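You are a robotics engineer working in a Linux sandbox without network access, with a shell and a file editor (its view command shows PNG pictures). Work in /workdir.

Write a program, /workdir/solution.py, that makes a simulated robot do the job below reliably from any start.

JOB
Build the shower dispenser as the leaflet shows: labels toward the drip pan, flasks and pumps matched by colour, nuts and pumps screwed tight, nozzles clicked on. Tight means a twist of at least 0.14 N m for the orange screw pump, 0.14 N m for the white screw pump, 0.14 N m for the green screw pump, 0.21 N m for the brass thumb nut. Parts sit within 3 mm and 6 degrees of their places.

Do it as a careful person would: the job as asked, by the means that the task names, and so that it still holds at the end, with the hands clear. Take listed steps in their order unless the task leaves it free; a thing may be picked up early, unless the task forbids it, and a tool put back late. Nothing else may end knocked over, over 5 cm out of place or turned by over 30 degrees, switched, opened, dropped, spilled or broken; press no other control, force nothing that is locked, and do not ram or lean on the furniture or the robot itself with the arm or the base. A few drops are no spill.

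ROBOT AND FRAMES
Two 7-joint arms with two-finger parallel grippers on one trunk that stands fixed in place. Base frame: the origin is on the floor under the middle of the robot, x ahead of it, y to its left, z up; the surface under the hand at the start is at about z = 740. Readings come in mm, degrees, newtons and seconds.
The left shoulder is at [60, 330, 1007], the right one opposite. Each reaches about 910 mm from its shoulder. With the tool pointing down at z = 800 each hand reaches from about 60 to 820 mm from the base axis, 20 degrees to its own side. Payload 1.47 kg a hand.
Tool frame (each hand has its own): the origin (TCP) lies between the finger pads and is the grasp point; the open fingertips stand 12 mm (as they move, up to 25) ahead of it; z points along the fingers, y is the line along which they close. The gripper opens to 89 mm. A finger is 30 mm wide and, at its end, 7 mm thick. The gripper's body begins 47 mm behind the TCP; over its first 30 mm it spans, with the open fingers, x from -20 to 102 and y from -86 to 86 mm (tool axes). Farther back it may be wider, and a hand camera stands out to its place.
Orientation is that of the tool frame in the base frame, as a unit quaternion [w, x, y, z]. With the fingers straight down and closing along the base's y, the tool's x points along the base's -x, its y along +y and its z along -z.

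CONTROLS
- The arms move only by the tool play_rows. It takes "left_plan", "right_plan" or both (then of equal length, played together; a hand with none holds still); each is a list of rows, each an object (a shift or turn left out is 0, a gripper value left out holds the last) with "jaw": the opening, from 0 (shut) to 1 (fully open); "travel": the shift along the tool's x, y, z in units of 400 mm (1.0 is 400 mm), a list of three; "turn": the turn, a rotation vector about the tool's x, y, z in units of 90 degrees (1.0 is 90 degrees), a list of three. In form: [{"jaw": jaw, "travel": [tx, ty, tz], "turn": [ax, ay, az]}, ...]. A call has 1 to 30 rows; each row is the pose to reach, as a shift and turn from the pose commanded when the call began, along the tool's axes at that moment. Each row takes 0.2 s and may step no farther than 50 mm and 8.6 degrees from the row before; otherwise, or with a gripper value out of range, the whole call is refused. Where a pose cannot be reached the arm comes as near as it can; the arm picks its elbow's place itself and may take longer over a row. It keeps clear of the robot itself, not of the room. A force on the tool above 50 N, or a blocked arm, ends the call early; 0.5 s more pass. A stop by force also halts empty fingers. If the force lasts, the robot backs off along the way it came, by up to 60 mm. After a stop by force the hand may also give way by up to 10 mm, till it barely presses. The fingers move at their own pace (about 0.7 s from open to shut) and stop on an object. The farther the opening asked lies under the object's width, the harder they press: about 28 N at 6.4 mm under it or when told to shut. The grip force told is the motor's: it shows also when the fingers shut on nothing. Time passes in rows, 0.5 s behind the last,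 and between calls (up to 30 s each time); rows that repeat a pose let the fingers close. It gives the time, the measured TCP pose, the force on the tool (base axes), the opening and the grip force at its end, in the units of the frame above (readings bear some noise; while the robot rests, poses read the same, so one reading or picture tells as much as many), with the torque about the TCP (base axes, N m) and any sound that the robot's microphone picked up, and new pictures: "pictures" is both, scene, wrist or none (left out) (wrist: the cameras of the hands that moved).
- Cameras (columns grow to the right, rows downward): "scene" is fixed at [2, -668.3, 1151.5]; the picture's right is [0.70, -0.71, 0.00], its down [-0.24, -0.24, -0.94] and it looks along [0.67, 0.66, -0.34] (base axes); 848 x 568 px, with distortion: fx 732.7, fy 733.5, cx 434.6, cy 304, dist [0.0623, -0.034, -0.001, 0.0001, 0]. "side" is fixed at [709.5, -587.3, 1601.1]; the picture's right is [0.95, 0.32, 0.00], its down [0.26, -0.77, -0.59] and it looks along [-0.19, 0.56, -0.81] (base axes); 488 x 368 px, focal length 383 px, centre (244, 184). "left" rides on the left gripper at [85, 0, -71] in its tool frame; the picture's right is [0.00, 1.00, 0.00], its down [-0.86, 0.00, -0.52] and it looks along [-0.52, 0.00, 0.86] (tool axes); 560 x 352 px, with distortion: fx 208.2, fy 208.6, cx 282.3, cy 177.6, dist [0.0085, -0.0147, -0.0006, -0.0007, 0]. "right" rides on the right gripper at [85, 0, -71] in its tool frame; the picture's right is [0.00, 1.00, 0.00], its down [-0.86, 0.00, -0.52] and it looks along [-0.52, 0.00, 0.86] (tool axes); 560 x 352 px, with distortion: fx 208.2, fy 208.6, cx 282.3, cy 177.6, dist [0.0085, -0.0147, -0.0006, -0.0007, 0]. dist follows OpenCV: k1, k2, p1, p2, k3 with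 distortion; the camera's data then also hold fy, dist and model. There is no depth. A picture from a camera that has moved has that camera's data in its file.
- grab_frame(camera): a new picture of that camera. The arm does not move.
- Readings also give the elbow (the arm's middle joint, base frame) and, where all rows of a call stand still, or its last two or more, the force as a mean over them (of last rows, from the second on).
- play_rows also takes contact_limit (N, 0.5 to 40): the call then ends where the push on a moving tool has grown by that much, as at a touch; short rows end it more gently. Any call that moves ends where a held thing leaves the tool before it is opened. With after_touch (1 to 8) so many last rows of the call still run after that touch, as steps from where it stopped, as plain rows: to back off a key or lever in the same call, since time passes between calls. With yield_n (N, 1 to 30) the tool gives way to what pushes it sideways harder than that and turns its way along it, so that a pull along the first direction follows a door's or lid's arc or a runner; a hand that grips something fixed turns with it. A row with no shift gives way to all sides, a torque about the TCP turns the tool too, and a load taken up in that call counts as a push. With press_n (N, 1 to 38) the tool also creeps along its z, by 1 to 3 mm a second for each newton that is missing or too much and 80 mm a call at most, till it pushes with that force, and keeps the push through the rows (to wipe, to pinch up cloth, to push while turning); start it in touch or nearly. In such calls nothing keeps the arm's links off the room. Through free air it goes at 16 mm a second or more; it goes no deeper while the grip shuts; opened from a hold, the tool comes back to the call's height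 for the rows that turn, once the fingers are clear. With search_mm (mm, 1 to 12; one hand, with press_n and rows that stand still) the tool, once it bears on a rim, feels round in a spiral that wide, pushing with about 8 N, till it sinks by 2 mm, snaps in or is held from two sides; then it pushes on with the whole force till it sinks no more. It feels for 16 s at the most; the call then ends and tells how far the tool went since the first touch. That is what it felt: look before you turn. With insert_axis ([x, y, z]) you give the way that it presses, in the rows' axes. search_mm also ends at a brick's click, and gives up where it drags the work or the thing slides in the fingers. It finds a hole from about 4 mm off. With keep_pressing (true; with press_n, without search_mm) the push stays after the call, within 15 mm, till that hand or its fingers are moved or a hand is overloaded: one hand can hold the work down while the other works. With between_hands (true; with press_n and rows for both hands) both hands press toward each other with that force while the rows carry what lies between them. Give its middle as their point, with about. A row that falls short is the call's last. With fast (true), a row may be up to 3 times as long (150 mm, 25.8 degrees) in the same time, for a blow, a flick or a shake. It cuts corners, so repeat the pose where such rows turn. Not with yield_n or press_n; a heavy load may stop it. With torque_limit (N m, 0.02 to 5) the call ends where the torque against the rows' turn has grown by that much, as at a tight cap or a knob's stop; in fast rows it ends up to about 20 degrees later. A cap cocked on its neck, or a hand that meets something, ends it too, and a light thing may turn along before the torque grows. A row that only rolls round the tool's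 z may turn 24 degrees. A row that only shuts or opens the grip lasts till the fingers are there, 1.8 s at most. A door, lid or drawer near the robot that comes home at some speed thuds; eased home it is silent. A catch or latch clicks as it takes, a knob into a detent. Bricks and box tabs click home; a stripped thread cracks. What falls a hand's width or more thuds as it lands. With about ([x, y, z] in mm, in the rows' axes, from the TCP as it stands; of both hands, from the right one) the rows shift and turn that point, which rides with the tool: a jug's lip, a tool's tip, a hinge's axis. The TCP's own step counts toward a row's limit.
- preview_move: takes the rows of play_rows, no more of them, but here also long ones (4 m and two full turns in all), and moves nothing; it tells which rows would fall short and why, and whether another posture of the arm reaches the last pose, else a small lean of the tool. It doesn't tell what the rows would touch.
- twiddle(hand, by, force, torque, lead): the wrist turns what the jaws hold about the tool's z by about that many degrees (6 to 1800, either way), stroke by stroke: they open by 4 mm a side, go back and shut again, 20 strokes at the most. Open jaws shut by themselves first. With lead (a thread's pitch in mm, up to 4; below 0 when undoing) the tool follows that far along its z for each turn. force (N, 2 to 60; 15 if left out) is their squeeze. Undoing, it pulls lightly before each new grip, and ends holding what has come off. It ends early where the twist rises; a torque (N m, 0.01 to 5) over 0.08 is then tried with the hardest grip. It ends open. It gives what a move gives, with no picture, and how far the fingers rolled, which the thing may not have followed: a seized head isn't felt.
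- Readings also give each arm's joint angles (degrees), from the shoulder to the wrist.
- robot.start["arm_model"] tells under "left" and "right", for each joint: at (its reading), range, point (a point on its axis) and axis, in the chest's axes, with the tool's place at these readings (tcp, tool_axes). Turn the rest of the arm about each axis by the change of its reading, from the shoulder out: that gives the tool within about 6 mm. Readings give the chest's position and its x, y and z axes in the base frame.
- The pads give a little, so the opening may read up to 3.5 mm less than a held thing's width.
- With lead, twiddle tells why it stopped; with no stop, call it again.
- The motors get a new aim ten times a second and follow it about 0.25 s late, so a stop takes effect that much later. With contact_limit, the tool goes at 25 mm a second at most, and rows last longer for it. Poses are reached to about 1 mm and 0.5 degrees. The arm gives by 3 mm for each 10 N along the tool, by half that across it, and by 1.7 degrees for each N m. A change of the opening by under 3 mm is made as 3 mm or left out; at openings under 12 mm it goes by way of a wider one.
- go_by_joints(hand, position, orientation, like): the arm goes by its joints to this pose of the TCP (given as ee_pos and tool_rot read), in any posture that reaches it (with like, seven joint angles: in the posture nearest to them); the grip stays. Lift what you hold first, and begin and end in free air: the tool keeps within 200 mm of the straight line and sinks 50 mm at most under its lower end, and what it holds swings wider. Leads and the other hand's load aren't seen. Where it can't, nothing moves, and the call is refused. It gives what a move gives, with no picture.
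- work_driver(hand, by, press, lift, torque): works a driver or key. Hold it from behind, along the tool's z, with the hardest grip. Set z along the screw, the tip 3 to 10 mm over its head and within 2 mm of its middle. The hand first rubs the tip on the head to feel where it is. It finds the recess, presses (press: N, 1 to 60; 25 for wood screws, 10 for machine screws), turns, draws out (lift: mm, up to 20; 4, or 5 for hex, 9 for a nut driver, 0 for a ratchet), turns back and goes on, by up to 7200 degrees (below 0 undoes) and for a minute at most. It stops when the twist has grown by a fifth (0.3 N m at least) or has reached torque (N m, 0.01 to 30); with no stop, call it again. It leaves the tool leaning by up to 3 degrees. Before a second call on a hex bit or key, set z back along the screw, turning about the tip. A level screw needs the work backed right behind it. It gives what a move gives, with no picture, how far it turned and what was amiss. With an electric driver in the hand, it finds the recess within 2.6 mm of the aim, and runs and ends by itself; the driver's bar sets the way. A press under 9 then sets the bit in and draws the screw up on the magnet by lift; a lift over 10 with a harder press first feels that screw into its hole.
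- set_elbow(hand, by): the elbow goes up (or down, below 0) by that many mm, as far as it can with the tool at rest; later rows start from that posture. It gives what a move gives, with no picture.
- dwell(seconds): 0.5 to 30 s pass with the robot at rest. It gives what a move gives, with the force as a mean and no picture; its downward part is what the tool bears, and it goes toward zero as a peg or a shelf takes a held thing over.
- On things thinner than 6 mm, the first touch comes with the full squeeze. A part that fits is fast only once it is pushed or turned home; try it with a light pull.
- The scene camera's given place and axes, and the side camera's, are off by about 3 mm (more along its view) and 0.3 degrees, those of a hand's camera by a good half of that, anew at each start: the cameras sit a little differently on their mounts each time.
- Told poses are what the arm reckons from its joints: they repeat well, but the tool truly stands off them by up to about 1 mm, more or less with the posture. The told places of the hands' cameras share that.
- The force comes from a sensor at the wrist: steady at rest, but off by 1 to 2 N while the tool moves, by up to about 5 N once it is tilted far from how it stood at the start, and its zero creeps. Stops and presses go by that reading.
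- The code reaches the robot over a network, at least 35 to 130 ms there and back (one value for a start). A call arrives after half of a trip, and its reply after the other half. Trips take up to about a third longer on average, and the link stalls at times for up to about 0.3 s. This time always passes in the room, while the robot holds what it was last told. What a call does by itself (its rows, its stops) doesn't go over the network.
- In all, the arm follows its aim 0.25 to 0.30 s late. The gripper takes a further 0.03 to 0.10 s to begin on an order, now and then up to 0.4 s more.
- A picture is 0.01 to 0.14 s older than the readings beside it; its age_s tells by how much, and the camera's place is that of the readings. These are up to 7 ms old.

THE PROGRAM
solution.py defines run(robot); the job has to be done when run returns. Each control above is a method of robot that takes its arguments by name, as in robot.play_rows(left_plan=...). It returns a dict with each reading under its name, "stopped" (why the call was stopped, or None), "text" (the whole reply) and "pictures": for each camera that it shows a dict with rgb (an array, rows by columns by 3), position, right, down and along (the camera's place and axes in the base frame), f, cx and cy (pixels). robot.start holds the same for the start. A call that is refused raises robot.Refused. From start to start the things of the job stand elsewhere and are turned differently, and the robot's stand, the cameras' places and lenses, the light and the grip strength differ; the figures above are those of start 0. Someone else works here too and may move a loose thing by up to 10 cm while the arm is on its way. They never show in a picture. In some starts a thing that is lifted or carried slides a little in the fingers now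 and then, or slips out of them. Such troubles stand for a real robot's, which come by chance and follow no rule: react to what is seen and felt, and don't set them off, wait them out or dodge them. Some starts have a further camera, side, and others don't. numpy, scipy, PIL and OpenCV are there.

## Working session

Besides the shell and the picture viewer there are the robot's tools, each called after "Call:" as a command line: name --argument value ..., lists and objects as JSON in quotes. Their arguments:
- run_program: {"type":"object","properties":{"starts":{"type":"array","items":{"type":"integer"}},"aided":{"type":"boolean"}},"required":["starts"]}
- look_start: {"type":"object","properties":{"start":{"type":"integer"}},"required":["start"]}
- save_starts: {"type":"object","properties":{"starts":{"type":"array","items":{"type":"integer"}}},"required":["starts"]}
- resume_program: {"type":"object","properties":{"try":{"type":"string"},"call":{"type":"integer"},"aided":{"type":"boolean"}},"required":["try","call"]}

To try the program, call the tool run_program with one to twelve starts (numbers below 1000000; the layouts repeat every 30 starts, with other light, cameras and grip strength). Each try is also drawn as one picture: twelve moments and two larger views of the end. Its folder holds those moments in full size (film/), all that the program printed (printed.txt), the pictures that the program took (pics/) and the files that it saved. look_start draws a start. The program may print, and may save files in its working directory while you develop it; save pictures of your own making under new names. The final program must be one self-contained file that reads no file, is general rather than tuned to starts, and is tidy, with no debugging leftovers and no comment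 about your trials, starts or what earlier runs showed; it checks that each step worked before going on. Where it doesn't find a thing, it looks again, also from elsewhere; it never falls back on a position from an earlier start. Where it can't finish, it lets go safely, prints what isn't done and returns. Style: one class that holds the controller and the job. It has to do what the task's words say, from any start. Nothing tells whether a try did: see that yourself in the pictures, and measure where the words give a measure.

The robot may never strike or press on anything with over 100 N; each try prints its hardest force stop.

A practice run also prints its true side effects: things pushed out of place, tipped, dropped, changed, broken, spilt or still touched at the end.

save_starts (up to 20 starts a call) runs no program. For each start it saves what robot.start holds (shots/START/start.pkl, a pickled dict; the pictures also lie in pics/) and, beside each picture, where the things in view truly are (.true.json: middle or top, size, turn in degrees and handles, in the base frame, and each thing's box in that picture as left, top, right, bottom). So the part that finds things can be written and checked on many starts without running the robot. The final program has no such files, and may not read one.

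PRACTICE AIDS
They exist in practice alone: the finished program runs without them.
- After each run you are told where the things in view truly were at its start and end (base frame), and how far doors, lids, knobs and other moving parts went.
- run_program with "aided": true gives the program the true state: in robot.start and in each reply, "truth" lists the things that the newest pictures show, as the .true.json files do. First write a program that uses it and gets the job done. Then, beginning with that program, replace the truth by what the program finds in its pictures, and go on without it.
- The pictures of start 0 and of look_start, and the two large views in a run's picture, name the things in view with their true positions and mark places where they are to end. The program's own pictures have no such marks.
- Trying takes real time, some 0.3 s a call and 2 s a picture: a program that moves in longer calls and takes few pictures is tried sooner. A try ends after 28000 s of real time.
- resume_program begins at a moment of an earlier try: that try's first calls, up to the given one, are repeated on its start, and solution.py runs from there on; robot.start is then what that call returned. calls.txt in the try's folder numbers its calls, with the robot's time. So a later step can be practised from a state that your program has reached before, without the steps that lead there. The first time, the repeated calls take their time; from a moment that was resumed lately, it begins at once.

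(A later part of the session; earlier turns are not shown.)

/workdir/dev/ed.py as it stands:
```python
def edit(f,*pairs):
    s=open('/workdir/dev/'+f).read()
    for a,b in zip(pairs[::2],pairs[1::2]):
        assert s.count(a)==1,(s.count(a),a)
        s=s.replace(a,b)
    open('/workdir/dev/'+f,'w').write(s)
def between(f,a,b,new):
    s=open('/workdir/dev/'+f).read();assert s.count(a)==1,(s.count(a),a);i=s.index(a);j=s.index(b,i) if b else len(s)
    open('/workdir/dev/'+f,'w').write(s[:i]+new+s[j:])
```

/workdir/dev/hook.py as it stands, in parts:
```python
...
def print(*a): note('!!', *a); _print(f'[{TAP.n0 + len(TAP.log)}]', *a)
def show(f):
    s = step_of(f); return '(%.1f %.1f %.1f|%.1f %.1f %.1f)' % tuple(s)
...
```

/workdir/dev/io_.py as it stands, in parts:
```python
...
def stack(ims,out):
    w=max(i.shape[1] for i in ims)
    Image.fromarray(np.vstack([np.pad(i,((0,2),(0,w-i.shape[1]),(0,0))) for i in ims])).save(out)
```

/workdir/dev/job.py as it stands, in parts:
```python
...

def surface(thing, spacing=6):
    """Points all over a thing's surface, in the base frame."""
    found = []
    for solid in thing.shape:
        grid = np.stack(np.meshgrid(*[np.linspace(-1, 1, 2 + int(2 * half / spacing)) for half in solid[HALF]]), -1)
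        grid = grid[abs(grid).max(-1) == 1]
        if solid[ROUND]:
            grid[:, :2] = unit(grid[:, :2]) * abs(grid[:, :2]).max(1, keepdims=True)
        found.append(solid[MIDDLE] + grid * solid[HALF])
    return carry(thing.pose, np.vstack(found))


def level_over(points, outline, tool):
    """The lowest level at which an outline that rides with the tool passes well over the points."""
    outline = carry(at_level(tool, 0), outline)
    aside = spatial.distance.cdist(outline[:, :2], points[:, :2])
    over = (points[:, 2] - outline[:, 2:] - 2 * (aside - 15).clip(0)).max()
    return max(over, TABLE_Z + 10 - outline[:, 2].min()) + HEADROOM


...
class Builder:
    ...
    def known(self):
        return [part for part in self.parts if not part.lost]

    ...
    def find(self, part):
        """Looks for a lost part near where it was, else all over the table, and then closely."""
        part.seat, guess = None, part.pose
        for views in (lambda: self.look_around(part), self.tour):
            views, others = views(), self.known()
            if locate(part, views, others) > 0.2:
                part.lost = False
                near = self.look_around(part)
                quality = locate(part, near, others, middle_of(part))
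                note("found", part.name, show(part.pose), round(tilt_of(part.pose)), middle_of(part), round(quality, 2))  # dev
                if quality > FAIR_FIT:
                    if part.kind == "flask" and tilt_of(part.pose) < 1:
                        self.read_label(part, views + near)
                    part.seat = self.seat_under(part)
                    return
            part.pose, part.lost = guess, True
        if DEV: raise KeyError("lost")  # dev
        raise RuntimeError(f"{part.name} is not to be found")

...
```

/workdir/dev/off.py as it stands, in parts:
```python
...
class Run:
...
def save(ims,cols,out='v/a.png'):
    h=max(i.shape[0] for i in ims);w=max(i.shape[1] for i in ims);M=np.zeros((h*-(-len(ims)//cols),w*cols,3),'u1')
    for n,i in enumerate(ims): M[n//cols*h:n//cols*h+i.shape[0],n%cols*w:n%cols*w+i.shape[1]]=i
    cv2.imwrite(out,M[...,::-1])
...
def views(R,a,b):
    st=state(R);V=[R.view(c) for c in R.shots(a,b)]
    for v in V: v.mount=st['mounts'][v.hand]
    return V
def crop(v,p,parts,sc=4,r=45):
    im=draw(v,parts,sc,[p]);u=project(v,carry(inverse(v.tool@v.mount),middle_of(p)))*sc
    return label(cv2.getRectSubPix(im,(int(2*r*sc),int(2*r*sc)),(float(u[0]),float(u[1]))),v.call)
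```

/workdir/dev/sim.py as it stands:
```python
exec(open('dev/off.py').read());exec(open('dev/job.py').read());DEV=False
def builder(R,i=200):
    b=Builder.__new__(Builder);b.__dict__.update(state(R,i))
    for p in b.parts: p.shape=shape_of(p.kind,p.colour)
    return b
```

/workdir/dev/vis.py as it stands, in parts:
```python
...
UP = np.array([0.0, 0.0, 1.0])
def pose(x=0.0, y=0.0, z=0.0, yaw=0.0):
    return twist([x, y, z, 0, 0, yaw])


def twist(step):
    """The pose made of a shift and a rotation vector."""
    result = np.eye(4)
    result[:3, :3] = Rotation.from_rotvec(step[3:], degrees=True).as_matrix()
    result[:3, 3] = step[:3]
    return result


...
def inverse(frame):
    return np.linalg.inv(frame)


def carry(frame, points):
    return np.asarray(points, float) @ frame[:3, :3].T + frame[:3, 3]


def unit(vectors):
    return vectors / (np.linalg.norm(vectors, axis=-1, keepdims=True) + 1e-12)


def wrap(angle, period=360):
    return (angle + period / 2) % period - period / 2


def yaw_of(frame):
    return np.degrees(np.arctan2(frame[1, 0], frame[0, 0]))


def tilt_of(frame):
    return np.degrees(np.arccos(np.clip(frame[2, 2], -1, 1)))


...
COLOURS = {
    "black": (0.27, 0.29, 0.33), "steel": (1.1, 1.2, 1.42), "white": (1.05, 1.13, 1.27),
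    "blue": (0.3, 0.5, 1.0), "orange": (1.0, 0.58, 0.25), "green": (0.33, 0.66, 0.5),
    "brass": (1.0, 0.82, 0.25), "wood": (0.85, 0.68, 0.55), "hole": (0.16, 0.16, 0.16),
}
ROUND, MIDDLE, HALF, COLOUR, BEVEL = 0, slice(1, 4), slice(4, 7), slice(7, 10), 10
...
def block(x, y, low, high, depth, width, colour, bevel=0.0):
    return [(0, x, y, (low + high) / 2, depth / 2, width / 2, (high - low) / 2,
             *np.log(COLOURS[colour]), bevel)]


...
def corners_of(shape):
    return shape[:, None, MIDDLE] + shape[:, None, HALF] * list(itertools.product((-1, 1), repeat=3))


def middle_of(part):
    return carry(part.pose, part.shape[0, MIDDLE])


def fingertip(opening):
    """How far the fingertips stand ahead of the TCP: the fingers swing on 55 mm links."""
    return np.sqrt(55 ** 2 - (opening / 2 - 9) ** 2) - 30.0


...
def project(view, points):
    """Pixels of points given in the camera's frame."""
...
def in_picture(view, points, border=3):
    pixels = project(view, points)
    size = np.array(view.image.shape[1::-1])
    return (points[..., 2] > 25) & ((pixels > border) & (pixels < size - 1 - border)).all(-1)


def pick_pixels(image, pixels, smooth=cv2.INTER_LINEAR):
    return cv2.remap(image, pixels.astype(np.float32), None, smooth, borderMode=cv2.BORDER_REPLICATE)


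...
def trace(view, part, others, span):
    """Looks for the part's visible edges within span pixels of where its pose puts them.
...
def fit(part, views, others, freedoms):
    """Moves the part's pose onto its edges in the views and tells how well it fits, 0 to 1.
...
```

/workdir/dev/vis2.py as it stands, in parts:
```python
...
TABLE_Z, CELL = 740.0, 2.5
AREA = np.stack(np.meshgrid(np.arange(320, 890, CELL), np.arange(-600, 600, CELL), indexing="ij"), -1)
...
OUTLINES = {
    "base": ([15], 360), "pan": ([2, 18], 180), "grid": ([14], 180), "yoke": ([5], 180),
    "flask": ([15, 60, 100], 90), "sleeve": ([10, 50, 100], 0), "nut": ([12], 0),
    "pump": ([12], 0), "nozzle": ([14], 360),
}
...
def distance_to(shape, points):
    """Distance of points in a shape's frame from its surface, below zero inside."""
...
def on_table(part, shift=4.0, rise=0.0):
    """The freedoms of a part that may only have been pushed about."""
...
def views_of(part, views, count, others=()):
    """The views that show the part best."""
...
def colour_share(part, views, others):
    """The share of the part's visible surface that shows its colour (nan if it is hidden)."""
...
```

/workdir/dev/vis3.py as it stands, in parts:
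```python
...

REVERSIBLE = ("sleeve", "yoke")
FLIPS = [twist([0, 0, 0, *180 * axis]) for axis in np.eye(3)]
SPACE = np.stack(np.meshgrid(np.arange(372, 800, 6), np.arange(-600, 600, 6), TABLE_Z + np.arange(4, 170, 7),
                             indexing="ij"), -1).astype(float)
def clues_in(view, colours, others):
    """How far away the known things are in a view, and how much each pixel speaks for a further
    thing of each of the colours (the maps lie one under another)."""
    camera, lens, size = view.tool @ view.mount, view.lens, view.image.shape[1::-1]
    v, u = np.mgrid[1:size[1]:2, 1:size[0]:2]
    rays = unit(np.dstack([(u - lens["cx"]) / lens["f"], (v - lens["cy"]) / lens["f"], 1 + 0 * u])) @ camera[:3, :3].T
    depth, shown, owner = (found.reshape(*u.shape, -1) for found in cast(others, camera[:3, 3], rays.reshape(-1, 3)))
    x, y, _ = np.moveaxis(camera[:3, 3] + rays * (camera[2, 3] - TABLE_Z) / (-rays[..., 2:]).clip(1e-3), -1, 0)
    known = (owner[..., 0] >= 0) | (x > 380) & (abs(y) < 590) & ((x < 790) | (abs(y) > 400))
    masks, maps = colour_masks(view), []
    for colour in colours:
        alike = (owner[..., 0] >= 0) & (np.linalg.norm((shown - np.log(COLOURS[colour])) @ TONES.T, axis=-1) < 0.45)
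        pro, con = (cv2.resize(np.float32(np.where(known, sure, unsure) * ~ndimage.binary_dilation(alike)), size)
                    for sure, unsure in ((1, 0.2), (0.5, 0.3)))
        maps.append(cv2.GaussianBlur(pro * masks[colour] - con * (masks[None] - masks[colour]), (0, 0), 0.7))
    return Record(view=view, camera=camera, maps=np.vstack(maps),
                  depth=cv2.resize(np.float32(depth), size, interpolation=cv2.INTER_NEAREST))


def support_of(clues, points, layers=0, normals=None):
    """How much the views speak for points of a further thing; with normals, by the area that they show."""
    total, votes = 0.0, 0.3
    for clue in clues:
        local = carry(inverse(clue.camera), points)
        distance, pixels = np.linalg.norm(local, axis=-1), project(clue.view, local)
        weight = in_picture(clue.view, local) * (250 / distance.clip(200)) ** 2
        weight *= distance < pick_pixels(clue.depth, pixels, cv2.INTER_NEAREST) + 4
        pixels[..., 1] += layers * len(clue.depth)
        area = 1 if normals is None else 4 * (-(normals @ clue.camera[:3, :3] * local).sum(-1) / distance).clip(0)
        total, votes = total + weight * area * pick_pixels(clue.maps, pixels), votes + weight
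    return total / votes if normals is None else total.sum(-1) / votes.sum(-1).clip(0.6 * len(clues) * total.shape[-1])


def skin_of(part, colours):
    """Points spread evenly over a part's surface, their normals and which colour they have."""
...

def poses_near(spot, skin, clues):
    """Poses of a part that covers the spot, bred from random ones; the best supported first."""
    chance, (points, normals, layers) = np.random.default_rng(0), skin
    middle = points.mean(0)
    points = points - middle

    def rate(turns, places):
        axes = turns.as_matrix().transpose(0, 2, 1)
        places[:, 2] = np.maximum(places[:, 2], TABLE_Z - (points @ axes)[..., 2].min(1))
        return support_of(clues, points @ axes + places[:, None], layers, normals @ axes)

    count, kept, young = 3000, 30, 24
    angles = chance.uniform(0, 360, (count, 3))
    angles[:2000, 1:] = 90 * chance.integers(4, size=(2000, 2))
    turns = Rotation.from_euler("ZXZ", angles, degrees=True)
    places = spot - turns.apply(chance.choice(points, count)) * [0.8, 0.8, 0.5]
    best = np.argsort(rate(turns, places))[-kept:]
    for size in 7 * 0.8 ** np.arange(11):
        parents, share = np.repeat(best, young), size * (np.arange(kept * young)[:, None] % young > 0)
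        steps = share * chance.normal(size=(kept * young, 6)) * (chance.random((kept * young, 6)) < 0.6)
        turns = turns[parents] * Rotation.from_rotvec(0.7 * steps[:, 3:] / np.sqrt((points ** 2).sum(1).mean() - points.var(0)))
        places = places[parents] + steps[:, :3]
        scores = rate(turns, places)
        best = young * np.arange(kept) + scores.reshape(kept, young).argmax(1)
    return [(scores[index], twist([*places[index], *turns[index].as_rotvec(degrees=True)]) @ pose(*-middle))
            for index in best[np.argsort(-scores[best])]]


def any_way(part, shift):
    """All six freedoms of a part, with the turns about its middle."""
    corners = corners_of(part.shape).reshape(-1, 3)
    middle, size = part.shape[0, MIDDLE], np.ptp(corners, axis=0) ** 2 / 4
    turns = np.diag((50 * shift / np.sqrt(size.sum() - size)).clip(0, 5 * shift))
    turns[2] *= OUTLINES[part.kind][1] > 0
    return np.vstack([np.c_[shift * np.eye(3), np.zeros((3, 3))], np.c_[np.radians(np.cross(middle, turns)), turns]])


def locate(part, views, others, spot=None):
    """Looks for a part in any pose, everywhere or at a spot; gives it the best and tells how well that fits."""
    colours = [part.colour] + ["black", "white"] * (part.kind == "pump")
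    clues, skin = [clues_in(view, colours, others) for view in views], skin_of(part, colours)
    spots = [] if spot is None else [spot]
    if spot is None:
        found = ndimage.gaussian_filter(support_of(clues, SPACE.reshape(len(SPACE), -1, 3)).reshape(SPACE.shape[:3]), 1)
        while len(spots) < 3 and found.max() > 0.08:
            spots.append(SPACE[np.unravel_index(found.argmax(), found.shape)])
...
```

View /workdir/v/a.png

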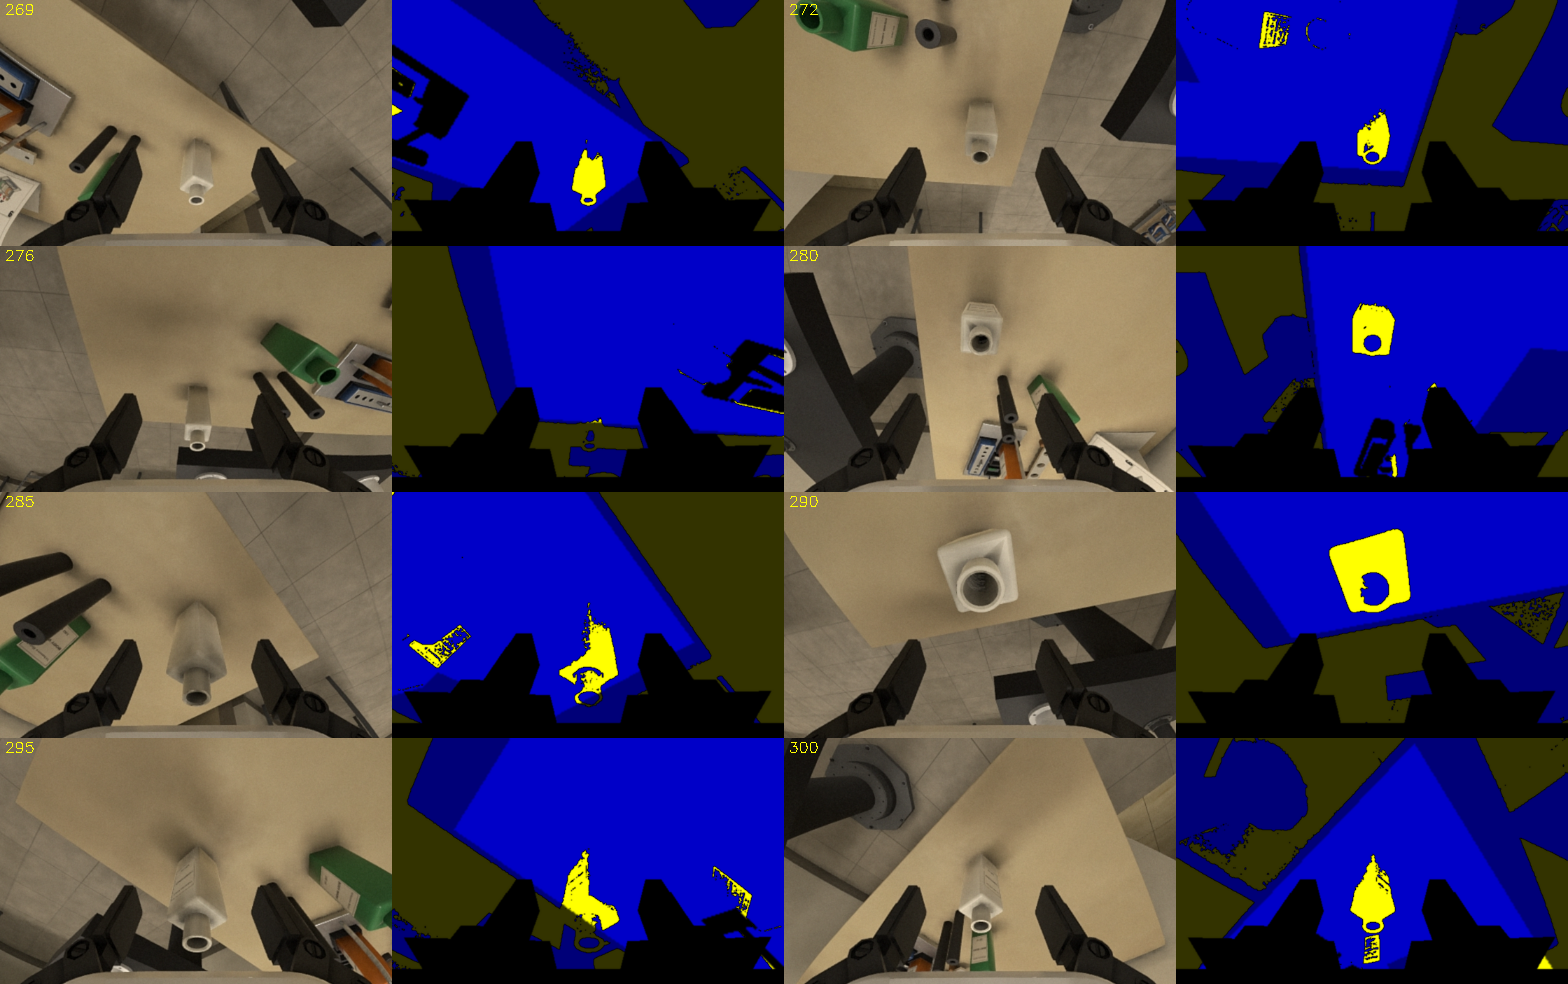

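```bash
cd /workdir && cat > dev/e1.py <<'E'
exec(open('dev/ed.py').read())
s=open('dev/job.py').read();i=s.index('def surface(thing');j=s.index('def level_over');surf=s[i:j]
open('dev/job.py','w').write(s[:i]+s[j:])
edit('vis.py','def fingertip(opening)',surf+'def fingertip(opening)')
edit('vis3.py','''for sure, unsure in ((1, 0.2), (0.5, 0.3)))''','''for sure, unsure in ((1, 0.2), (0.25, 0.2) if colour in PALE else (0.5, 0.3)))''',
'REVERSIBLE = ("sleeve", "yoke")','REVERSIBLE, PALE = ("sleeve", "yoke"), ("white", "steel")',
'''def poses_near(spot, skin, clues):
    """Poses of a part that covers the spot, bred from random ones; the best supported first."""''',
'''def cells_of(points):
    cells = np.rint((points[..., :2] - AREA[0, 0]) / CELL).astype(int).clip(0, np.array(AREA.shape[:2]) - 1)
    return cells[..., 0], cells[..., 1]


def relief_of(things):
    """For each cell of the table, the top of what stands there."""
    relief, points = np.full(AREA.shape[:2], TABLE_Z), np.vstack([surface(thing, CELL - 0.5) for thing in things])
    np.maximum.at(relief, cells_of(points), points[:, 2])
    return relief


def poses_near(spot, skin, clues, relief):
    """Resting poses of a part that covers the spot, bred from random ones; the best supported first."""''',
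'''        places[:, 2] = np.maximum(places[:, 2], TABLE_Z - (points @ axes)[..., 2].min(1))
        return support_of(clues, points @ axes + places[:, None], layers, normals @ axes)
''','''        placed = points @ axes + places[:, None]
        fall = (placed[..., 2] - relief[cells_of(placed)]).min(1).clip(0) + (placed[..., 2].min(1) - TABLE_Z).clip(None, 0)
        places[:, 2] -= fall
        return support_of(clues, placed - fall[:, None, None] * UP, layers, normals @ axes)
''')
between('vis3.py','def locate(part',None,'''def spots_in(clues):
    """The places in space where the views speak most for a further thing."""
    found = ndimage.gaussian_filter(support_of(clues, SPACE.reshape(len(SPACE), -1, 3)).reshape(SPACE.shape[:3]), 1)
    for _ in range(3):
        if found.max() > 0.08:
            yield (spot := SPACE[np.unravel_index(found.argmax(), found.shape)])
            note("  spot", spot, round(found.max(), 2))  # dev
            found[np.linalg.norm((SPACE - spot)[..., :2], axis=-1) < 40] = 0


def set_upright(part, views, others):
    """Makes a pose that is all but upright exactly so."""
    middle, corners = pose(*part.shape[0, MIDDLE]), corners_of(part.shape)
    if part.kind in REVERSIBLE and tilt_of(part.pose) > 90:
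        part.pose = part.pose @ middle @ FLIPS[0] @ inverse(middle)
    upright = pose(*middle_of(part), yaw_of(part.pose)) @ inverse(middle)
    if abs(carry(upright, corners) - carry(part.pose, corners)).max() < 3:
        part.pose = upright
        if abs(upright[2, 3] - TABLE_Z) < 3:
            part.pose[2, 3] = TABLE_Z
        fit(part, views_of(part, views, 4, others), others, on_table(part, 1))


def locate(part, views, others, everywhere=True):
    """Looks for a part in any pose, where it is thought to be or everywhere; tells how well the best fits."""
    colours, expected = [part.colour] + ["black", "white"] * (part.kind == "pump"), part.pose
    clues = {id(view): clues_in(view, colours, others) for view in views}
    skin, relief, middle = skin_of(part, colours), relief_of(others), pose(*part.shape[0, MIDDLE])

    def near(place):
        part.pose = place
        return [clues[id(view)] for view in views_of(part, views, 5, others)]

    def judge(place):
        if not (shown := near(place)):
            return Record(merit=0, quality=0, pose=place)
        shots = [clue.view for clue in shown]
        quality = [fit(part, shots, others, any_way(part, shift)) for shift in (2, 0.8)][-1]
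        edges = sum((found.weight * (abs(found.offset) < 0.9) - 0.2).sum() for view in shots
                    if (found := trace(view, part, others, 2)))
        score = support_of(shown, carry(part.pose, skin[0])[None], skin[2], skin[1][None] @ part.pose[:3, :3].T).item()
        note("  judge", show(part.pose), f"tilt {tilt_of(part.pose):.0f} q{quality:.2f} e{edges:.0f} s{score:.2f}")  # dev
        return Record(merit=max(edges, 0) * max(score, 0), quality=quality * (score > 0.12), pose=part.pose)

    guesses = [guess for spot in (spots_in(clues.values()) if everywhere else [middle_of(part)])
               if (shown := near(pose(*spot) @ inverse(middle))) for guess in poses_near(spot, skin, shown, relief)[:9:2]]
    guesses = [expected] + [place for _, place in sorted(guesses, key=lambda guess: -guess[0])[:7]]
    best = max(map(judge, guesses), key=lambda guess: guess.merit)
    for turns in ([pose(yaw=30), pose(yaw=60)] * (part.kind == "flask"), FLIPS):
        best = max([best] + [judge(best.pose @ middle @ turn @ inverse(middle)) for turn in turns],
                   key=lambda guess: guess.merit)
    part.pose = best.pose
    set_upright(part, views, others)
    return best.quality
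''')
edit('job.py','locate(part, near, others, middle_of(part))','locate(part, near, others, everywhere=False)')
E
python3 dev/e1.py; cat > dev/q.py <<'E'
exec(open('dev/sim.py').read())
_n=note;note=lambda *a:None if a[0][0]==' ' else _n(*a)
def T(n,a,e,ev=True):
    R=Run(n);b=builder(R);V=views(R,a,e);p=[x for x in b.parts if x.lost][0]
    if ev: p.pose=pose(600,0,900)
    else: p.pose=pose(485,420,745,20)
    t=time.time();q=locate(p,V,b.known(),ev);print(n,len(V),show(p.pose),middle_of(p),round(q,2),round(time.time()-t,1))
T('020_start42',265,282);T('020_start42',282,302,False);T('020_start42',302,340);T('020_start42',162,179);T('020_start42',212,229)
T('019_start40',350,360);T('019_start42',125,134)
E
python3 dev/q.py
cat > dev/tloc.py <<'E'
# upright parts in the survey views, found by locate
exec(open('dev/sim.py').read())
note=lambda *a:None
for n in sys.argv[1:]:
    R=Run(n);b=builder(R,0);V=views(R,0,60)[:12];out=[]
    for p in b.parts[1:]:
        if p.kind in('rack','trestle') or any(o.startswith(p.name) for o in out): continue
        t=p.pose;m=middle_of(p);p.lost=True;p.pose=pose(600,0,950);q=locate(p,V,b.known());d=np.linalg.norm(middle_of(p)-m)
        out.append(f'{p.name} {d:.1f}/{tilt_of(p.pose):.0f}/{wrap(yaw_of(p.pose)-yaw_of(t),OUTLINES[p.kind][1] or 1):.0f} q{q:.2f}');p.pose=t;p.lost=False
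    print(n,'; '.join(o[4:] for o in out),flush=True)
E
(python3 dev/tloc.py 019_start36 019_start37 019_start38 & python3 dev/tloc.py 019_start39 019_start41 019_start43; wait)
```

```text
020_start42 4 (480.0 424.8 740.0|0.0 0.0 90.7) [479.98 424.82 792.65] 0.5 8.5
020_start42 4 (480.3 424.8 740.0|-0.0 -0.0 -179.3) [480.28 424.79 792.65] 0.43 7.2
020_start42 12 (602.5 2.2 903.9|0.0 0.0 6.0) [602.49   2.21 956.59] 0.0 17.8
020_start42 4 (670.6 129.6 784.0|11.5 88.8 -10.0) [721.75 117.07 784.61] 0.67 8.1
020_start42 4 (645.4 477.0 762.5|110.1 29.9 -110.2) [600.04 450.36 762.57] 0.78 7.8
019_start40 3 (572.9 -152.0 767.3|8.1 118.9 124.1) [ 574.49 -142.13  767.72] 0.74 2.8
019_start42 3 (671.0 129.2 784.5|10.9 89.5 -10.3) [722.21 116.94 784.5 ] 0.82 8.4
019_start36 orange flask 19.8/173/2 q0.45; green flask 19.3/0/-0 q0.40; sleeve 0.0/0/0 q0.96; pan 22.6/68/2 q0.61; yoke 39.7/6/3 q0.45; grid 0.0/0/-0 q0.71; white flask 235.1/85/-26 q0.42; nut 1.4/175/0 q0.63; orange pump 1.2/0/-0 q0.73; green pump 1.1/0/-0 q0.84; white pump 395.9/119/0 q0.31; nozzle 4.8/133/-5 q0.74
019_start39 orange flask 22.1/180/1 q0.47; green flask 350.9/0/29 q0.00; sleeve 0.0/0/-0 q0.94; pan 20.1/157/-0 q0.64; yoke 6.1/68/3 q0.51; grid 0.0/0/-0 q0.72; white flask 0.0/0/0 q0.52; nut 0.9/176/0 q0.65; orange pump 0.9/0/-0 q0.72; green pump 0.6/0/-0 q0.83; white pump 0.3/0/-0 q0.74; nozzle 5.7/139/-2 q0.78
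019_start37 orange flask 21.0/179/1 q0.41; green flask 0.2/0/-0 q0.64; sleeve 0.1/0/0 q0.97; pan 14.6/133/0 q0.55; yoke 19.7/7/-1 q0.53; grid 0.0/0/-0 q0.72; white flask 21.7/171/3 q0.28; nut 0.2/175/-0 q0.58; orange pump 0.6/0/-0 q0.71; green pump 0.9/0/-0 q0.81; white pump 0.5/0/-0 q0.74; nozzle 0.4/171/-2 q0.63
019_start41 orange flask 20.2/174/3 q0.43; green flask 18.7/173/-3 q0.36; sleeve 0.0/0/-0 q0.94; pan 15.9/85/2 q0.55; yoke 0.5/0/-0 q0.85; grid 0.0/0/0 q0.72; white flask 338.8/0/24 q0.00; nut 0.5/176/-0 q0.68; orange pump 1.0/0/-0 q0.76; green pump 0.8/0/-0 q0.88; white pump 0.6/0/-0 q0.77; nozzle 0.6/173/1 q0.84
Still running in the background as job /tmp/bash_jobs.1000/4fe3b1940cf9 (pid 5625).
```

```bash
cd /workdir; cat /tmp/bash_jobs.1000/4fe3b1940cf9/rc; tail -2 /tmp/bash_jobs.1000/4fe3b1940cf9/stdout | cut -c1-400; pgrep -fa tloc; grep -c relief dev/vis3.py
```

```text
0
019_start43 orange flask 18.5/179/1 q0.38; green flask 17.0/177/5 q0.29; sleeve 0.0/0/-0 q0.95; pan 24.6/96/0 q0.52; yoke 19.5/4/-1 q0.50; grid 0.0/0/0 q0.73; white flask 16.2/179/3 q0.23; nut 0.7/176/0 q0.50; orange pump 2.4/15/0 q0.38; green pump 1.0/0/0 q0.76; white pump 613.1/114/-0 q0.27; nozzle 0.7/175/1 q0.64
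019_start38 orange flask 22.4/0/-0 q0.45; green flask 21.4/171/-11 q0.32; sleeve 0.0/0/-0 q0.95; pan 16.1/140/-0 q0.80; yoke 17.1/8/1 q0.52; grid 0.0/0/-0 q0.73; white flask 20.2/9/-6 q0.27; nut 1.4/178/0 q0.62; orange pump 1.3/0/-0 q0.76; green pump 1.1/0/-0 q0.87; white pump 0.6/0/-0 q0.78; nozzle 1.1/174/6 q0.79
8
```

```bash
cd /workdir && cat > dev/q.py <<'E'
exec(open('dev/sim.py').read())
R=Run('019_start36');b=builder(R,0);V=views(R,0,60)[:12]
ims=[]
for name in('the orange flask','the pan','the nut'):
    p=[x for x in b.parts if x.name==name][0];t=p.pose;print(name,show(t));p.lost=True
    W=views_of(p,V,5,b.known());C=[clues_in(v,[p.colour],b.known()) for v in W];sk=skin_of(p,[p.colour]);print('n',len(sk[0]),'true support',support_of(C,carry(t,sk[0])[None],sk[2],sk[1][None]@t[:3,:3].T),'fit',fit(p,W,b.known(),any_way(p,.8)),sum((f.weight*(abs(f.offset)<.9)-.2).sum() for v in W if (f:=trace(v,p,b.known(),2))))
    p.pose=pose(600,0,950);locate(p,V,b.known());ims+=[crop(v,p,b.known(),3,50) for v in W];p.pose=t;p.lost=False
save(ims,5)
E
python3 dev/q.py | cut -c1-110
```

```text
the orange flask (736.0 413.3 740.0|0.0 0.0 21.8)
n 160 true support [0.13] fit 0.8029880432835679 138.60921660132246
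  spot [726. 402. 744.] 0.5
  spot [690. 384. 884.] 0.45
  spot [762. 420. 807.] 0.34
  judge (603.6 -0.5 950.0|-0.3 -1.4 -0.6) tilt 1 q0.14 e-20 s-0.07
  judge (730.6 394.7 867.4|-161.5 56.9 9.2) tilt 169 q0.23 e9 s0.11
  judge (743.2 417.7 864.9|173.7 36.5 -11.7) tilt 172 q0.44 e58 s0.17
  judge (742.8 417.3 864.7|174.1 36.2 -10.9) tilt 173 q0.45 e61 s0.17
  judge (734.1 397.0 866.7|-166.6 43.8 14.4) tilt 168 q0.20 e-1 s0.10
  judge (727.0 405.9 742.6|-0.7 15.4 70.0) tilt 14 q0.35 e31 s0.15
  judge (723.5 391.1 865.6|-154.3 78.4 -0.8) tilt 173 q0.30 e26 s0.13
  judge (735.8 413.7 739.8|-1.1 11.4 67.5) tilt 11 q0.32 e28 s0.16
  judge (741.4 419.1 863.0|174.1 -5.5 -7.0) tilt 173 q0.27 e16 s0.12
  judge (743.0 419.8 864.0|162.8 -64.3 -9.3) tilt 172 q0.31 e26 s0.00
  judge (731.1 411.9 759.2|-1.3 6.6 23.7) tilt 7 q0.42 e48 s0.10
  judge (731.1 411.9 759.2|-9.1 -1.8 -156.1) tilt 7 q0.42 e50 s0.09
  judge (742.0 416.6 863.3|35.0 -170.4 2.1) tilt 174 q0.46 e64 s0.08
the pan (459.3 328.2 740.0|0.0 0.0 14.0)
n 160 true support [0.47] fit 0.8044258714265187 289.6325538557386
  spot [474. 270. 765.] 0.91
  spot [462. 312. 744.] 0.88
  spot [456. 354. 744.] 0.85
  judge (603.0 0.3 946.8|0.0 1.6 1.2) tilt 2 q0.07 e-135 s-0.37
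  judge (456.5 321.9 763.1|-93.8 -10.5 -139.1) tilt 68 q0.60 e196 s0.60
  judge (456.4 322.0 762.9|-93.5 -10.5 -139.3) tilt 68 q0.61 e198 s0.60
  judge (456.0 323.1 762.4|-92.6 -10.4 -139.7) tilt 67 q0.59 e190 s0.60
  judge (455.6 324.5 762.2|-92.0 -10.4 -140.0) tilt 67 q0.59 e186 s0.59
  judge (456.6 321.4 765.0|-95.6 -9.3 -136.9) tilt 70 q0.60 e191 s0.59
  judge (456.5 321.9 763.6|-94.6 -10.7 -138.6) tilt 69 q0.61 e197 s0.60
  judge (457.3 316.0 763.4|-18.8 151.3 4.3) tilt 152 q0.58 e172 s0.60
  judge (461.4 327.4 762.1|15.1 -123.4 8.0) tilt 124 q0.19 e-2 s0.53
  judge (462.7 322.1 760.7|151.1 18.4 -82.5) tilt 123 q0.18 e-8 s0.47
  judge (456.6 321.8 763.6|-7.9 68.2 12.5) tilt 69 q0.61 e196 s0.59
the nut (485.8 -328.3 740.0|0.0 0.0 0.0)
n 160 true support [0.39] fit 0.8189190184933428 84.43906946765384
  spot [ 486. -330.  744.] 0.82
  judge (598.8 -0.4 950.5|1.9 5.5 -0.0) tilt 6 q0.08 e-53 s-0.28
  judge (486.5 -327.8 761.1|-9.0 -177.9 0.9) tilt 178 q0.58 e73 s0.66
  judge (486.5 -327.6 761.1|-7.0 -177.9 1.9) tilt 178 q0.59 e75 s0.66
  judge (486.7 -327.8 761.1|-15.0 -176.4 0.9) tilt 177 q0.61 e76 s0.66
  judge (486.7 -327.5 761.1|-14.8 -176.6 2.8) tilt 177 q0.61 e78 s0.65
  judge (486.8 -327.7 761.1|-2.9 -176.8 1.2) tilt 177 q0.60 e78 s0.66
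  judge (485.5 -328.2 741.2|6.4 4.0 178.0) tilt 5 q0.88 e89 s0.42
  judge (485.7 -328.3 741.2|-3.3 3.1 -1.8) tilt 5 q0.88 e94 s0.40
  judge (486.8 -327.1 761.2|176.4 -2.8 -4.6) tilt 175 q0.63 e83 s0.62
```

View /workdir/v/a.png

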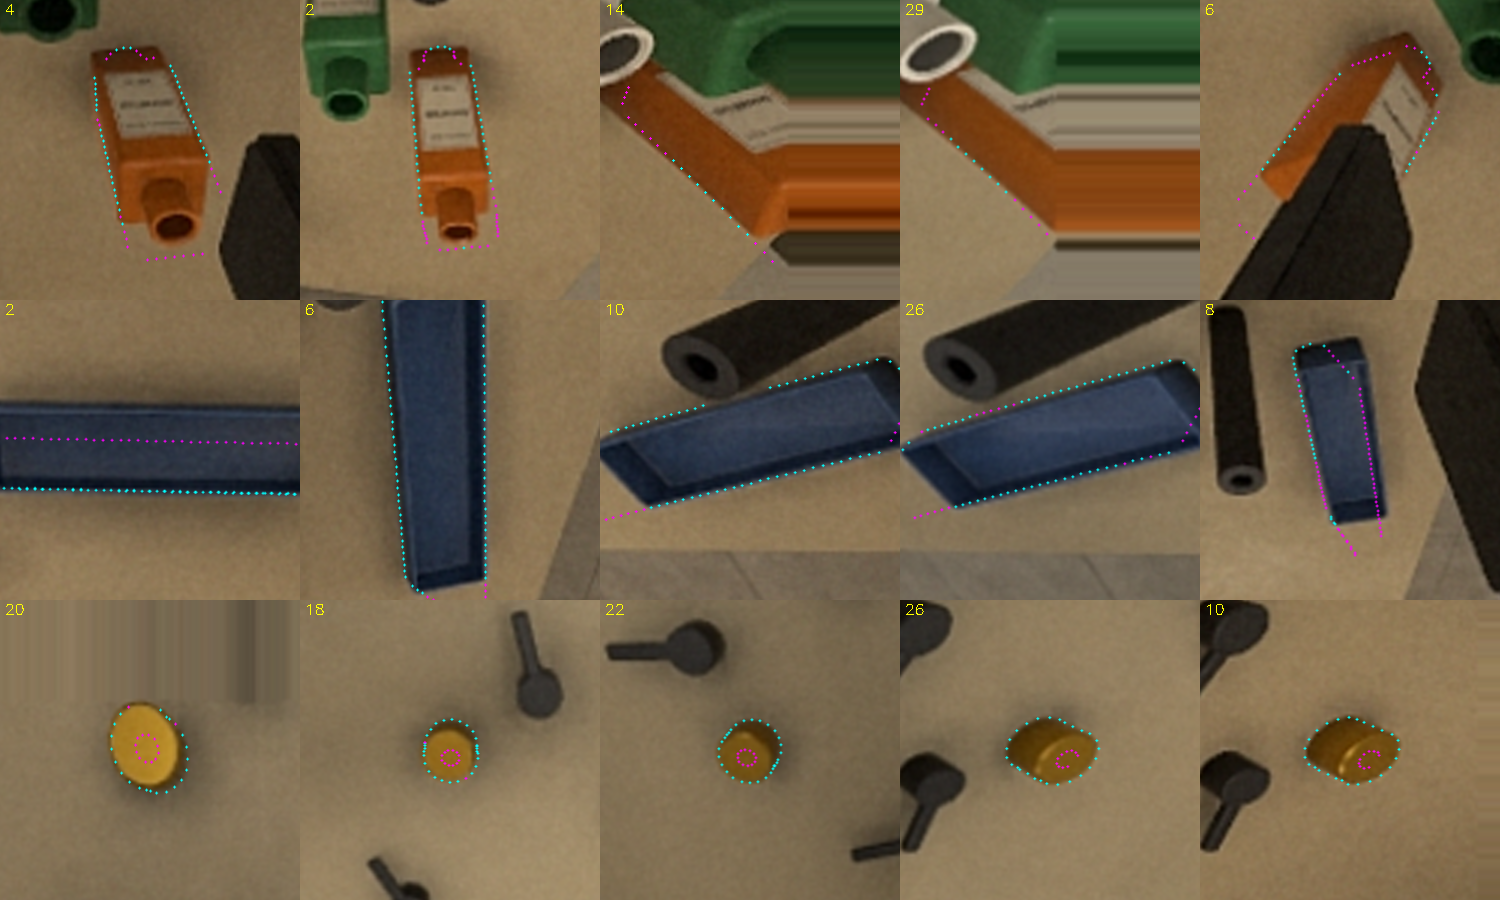

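```bash
cd /workdir && cat > dev/e1.py <<'E'
exec(open('dev/ed.py').read())
between('vis3.py','def support_of(','def cells_of','''def read_clue(clue, points, layers=0):
    """What a view says of points, how much that counts, and the directions in which it sees them."""
    local = carry(inverse(clue.camera), points)
    distance, pixels = np.linalg.norm(local, axis=-1), project(clue.view, local)
    seen = in_picture(clue.view, local) & (distance < pick_pixels(clue.depth, pixels, cv2.INTER_NEAREST) + 4)
    pixels[..., 1] += layers * len(clue.depth)
    return pick_pixels(clue.maps, pixels), seen * (250 / distance.clip(100)) ** 2, local / distance[..., None]


def spots_in(clues):
    """The places in space where the views speak most for a further thing."""
    total, votes = 0.0, 0.3
    for clue in clues:
        said, weight, _ = read_clue(clue, SPACE.reshape(len(SPACE), -1, 3))
        total, votes = total + said * weight.clip(0, 1.5), votes + weight.clip(0, 1.5)
    found = ndimage.gaussian_filter((total / votes).reshape(SPACE.shape[:3]), 1)
    for _ in range(3):
        if found.max() > 0.08:
            yield (spot := SPACE[np.unravel_index(found.argmax(), found.shape)])
            note("  spot", spot, round(found.max(), 2))  # dev
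            found[np.linalg.norm((SPACE - spot)[..., :2], axis=-1) < 40] = 0


def skin_of(part, colours):
    """Points all over a part's outside, their normals (as long as their areas are large) and colours."""
    shape = np.array(block(0, 0, 0, 19.5, 42, 170, "blue")) if part.kind == "pan" else part.shape[part.shape[:, 6] > 0.5]
    spacing, found = np.sqrt((shape[:, HALF] * np.roll(shape[:, HALF], 1, 1)).sum() / 18), []
    for solid, axis, side in itertools.product(shape, range(3), (-1, 1)):
        half = solid[HALF]
        counts = np.where(np.arange(3) == axis, 1, np.ceil(2 * half / spacing))
        grid = np.stack(np.meshgrid(*[(2 * np.arange(count) + 1) / count - 1 for count in counts]), -1).reshape(-1, 3)
        normals = 0 * grid + side * np.eye(3)[axis]
        grid, area = grid + normals, 4 * half.prod() / half[axis] / len(grid)
        if solid[ROUND]:
            grid[:, :2], area = unit(grid[:, :2]) * abs(grid[:, :2]).max(1, keepdims=True), area * np.pi / 4
            normals = normals if axis == 2 else grid * [1, 1, 0]
        layer = np.argmin([abs(solid[COLOUR] - np.log(COLOURS[colour])).sum() for colour in colours])
        found.append(np.c_[solid[MIDDLE] + grid * half, normals * area, np.full(len(grid), layer)])
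    found = np.vstack(found)
    found = found[distance_to(shape, found[:, :3] + 0.5 * unit(found[:, 3:6])) > 0]
    return found[:, :3], found[:, 3:6], found[:, 6]


''')
between('vis3.py','def poses_near(','def any_way','''def best_cover(spot, skin, clues, relief, stance):
    """The two resting poses at a spot whose outlines cover most of a part's colour, bred from random ones."""
    chance, (points, normals, layers) = np.random.default_rng(0), skin
    middle = points.mean(0)
    points = points - middle
    radii = np.sqrt((points ** 2).sum(1).mean() - points.var(0))

    def rate(turns, places):
        axes, total = turns.as_matrix().transpose(0, 2, 1), 0
        placed = points @ axes + places[:, None]
        fall = (placed[..., 2] - relief[cells_of(placed)]).min(1).clip(0) + (placed[..., 2].min(1) - TABLE_Z).clip(None, 0)
        places[:, 2] -= fall
        for clue in clues:
            said, weight, rays = read_clue(clue, placed - fall[:, None, None] * UP, layers)
            total = total + (said * weight * (-(normals @ (axes @ clue.camera[:3, :3]) * rays).sum(-1)).clip(0)).sum(1)
        return total

    count, kept, young = 1200, 12, 16
    angles = chance.uniform(0, 360, (count, 3))
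    angles[:, 1:] = {"upright": 0, "level": angles[:, 1:] // 90 * 90, "any": angles[:, 1:]}[stance]
    turns = Rotation.from_euler("ZXZ", angles, degrees=True)
    places = spot - turns.apply(chance.choice(points, count)) * [0.9, 0.9, 0.5]
    best = np.argsort(rate(turns, places))[-kept:]
    for size in 8 * 0.8 ** np.arange(12):
        parents, share = np.repeat(best, young), size * (np.arange(kept * young)[:, None] % young > 0)
        steps = share * chance.normal(size=(kept * young, 7)) * (chance.random((kept * young, 7)) < 0.6)
        turns = (Rotation.from_rotvec(0.7 * steps[:, 6:] * UP / radii.mean()) * turns[parents]
                 * Rotation.from_rotvec(0.7 * steps[:, 3:6] / radii * (stance == "any")))
        places = places[parents] + steps[:, :3]
        scores = rate(turns, places)
        best = young * np.arange(kept) + scores.reshape(kept, young).argmax(1)
    return [(scores[index], twist([*places[index], *turns[index].as_rotvec(degrees=True)]) @ pose(*-middle))
            for index in best[np.argsort(-scores[best])[[0, 3]]]]


''')
s=open('dev/vis3.py').read();i=s.rindex('def spots_in(');j=s.index('def set_upright');open('dev/vis3.py','w').write(s[:i]+s[j:])
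between('vis3.py','    def near(place):',None,'''    def near(place):
        part.pose = place
        return views_of(part, views, 5, others)

    def judge(place):
        shots = near(place)
        quality = [fit(part, shots, others, any_way(part, shift)) for shift in (2.5, 0.8)][-1]
        edges = sum((found.weight * (abs(found.offset) < 0.9) - 0.15).sum() for view in shots
                    if (found := trace(view, part, others, 2)))
        share = np.nan_to_num(colour_share(part, shots, others), nan=0.3)
        note("  judge", show(part.pose), f"tilt {tilt_of(part.pose):.0f} q{quality:.2f} e{edges:.0f} s{share:.2f}")  # dev
        return Record(merit=edges * quality * min(share, 0.5) * (1.1 if tilt_of(part.pose) < 20 else 1),
                      quality=quality * (share > 0.2), pose=part.pose)

    guesses = [expected]
    spots = [(spot, shown) for spot in (spots_in(clues.values()) if everywhere else [middle_of(part)])
             if (shown := [clues[id(view)] for view in near(pose(*spot) @ inverse(middle))])]
    for stance in ("upright", "level", "any"):
        covers = [cover for spot, shown in spots for cover in best_cover(spot, skin, shown, relief, stance)]
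        guesses += [place for _, place in sorted(covers, key=lambda cover: -cover[0])[:3]]
    best = max(map(judge, guesses), key=lambda guess: guess.merit)
    for turns in ([pose(yaw=30), pose(yaw=60)] * (part.kind == "flask"), FLIPS):
        best = max([best] + [judge(best.pose @ middle @ turn @ inverse(middle)) for turn in turns],
                   key=lambda guess: guess.merit)
    part.pose = best.pose
    set_upright(part, views, others)
    return best.quality
''')
E
python3 dev/e1.py; cat > dev/q.py <<'E'
exec(open('dev/sim.py').read())
_n=note;note=lambda *a:None if a[0][0]==' ' else _n(*a)
def T(n,a,e,ev=True):
    R=Run(n);b=builder(R);V=views(R,a,e);p=[x for x in b.parts if x.lost][0]
    if ev: p.pose=pose(600,0,900)
    else: p.pose=pose(490,415,745,20)
    t=time.time();q=locate(p,V,b.known(),ev);print(n,len(V),show(p.pose),middle_of(p),round(q,2),round(time.time()-t,1))
T('020_start42',265,282);T('020_start42',282,302,False);T('020_start42',302,340);T('020_start42',162,179);T('020_start42',212,229)
T('019_start40',350,360);T('019_start42',125,134)
E
export OMP_NUM_THREADS=1 OPENBLAS_NUM_THREADS=1; (timeout 500 python3 dev/q.py & timeout 500 python3 dev/tloc.py 019_start36 019_start43; wait)
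```

```text
020_start42 4 (480.0 424.8 740.0|0.0 0.0 0.7) [480.   424.83 792.65] 0.5 9.1
020_start42 4 (480.3 424.8 740.0|0.0 0.0 90.7) [480.27 424.79 792.65] 0.43 7.9
020_start42 12 (479.7 424.9 740.0|0.0 0.0 0.5) [479.74 424.94 792.65] 0.24 12.8
020_start42 4 (670.6 129.2 784.4|75.2 58.9 59.8) [721.78 116.99 784.64] 0.66 9.8
020_start42 4 (645.5 477.0 762.5|110.1 30.0 -110.2) [600.05 450.36 762.57] 0.78 8.4
019_start40 3 (574.3 -142.0 757.3|0.0 0.0 69.4) [ 574.33 -141.98  767.3 ] 0.68 3.1
019_start42 3 (671.0 129.2 784.5|75.4 59.0 59.6) [722.21 116.95 784.5 ] 0.82 8.8
019_start36 orange flask 0.1/0/-0 q0.81; green flask 0.0/0/-0 q0.72; sleeve 0.0/0/-0 q0.96; pan 3.3/8/0 q0.81; yoke 0.1/0/0 q0.86; grid 0.0/0/-0 q0.70; white flask 0.0/0/-0 q0.48; nut 0.0/0/-0 q0.89; orange pump 1.3/0/-0 q0.75; green pump 1.2/0/-0 q0.84; white pump 411.9/94/-0 q0.35; nozzle 0.0/0/-0 q0.97
019_start43 orange flask 0.1/0/0 q0.61; green flask 0.1/0/-0 q0.53; sleeve 0.0/0/0 q0.96; pan 1.2/9/0 q0.84; yoke 0.2/0/0 q0.82; grid 0.0/0/-0 q0.73; white flask 0.1/0/-0 q0.48; nut 0.0/0/-0 q0.73; orange pump 1.0/0/0 q0.67; green pump 1.0/0/-0 q0.76; white pump 0.8/0/0 q0.69; nozzle 0.0/0/-0 q0.86
```

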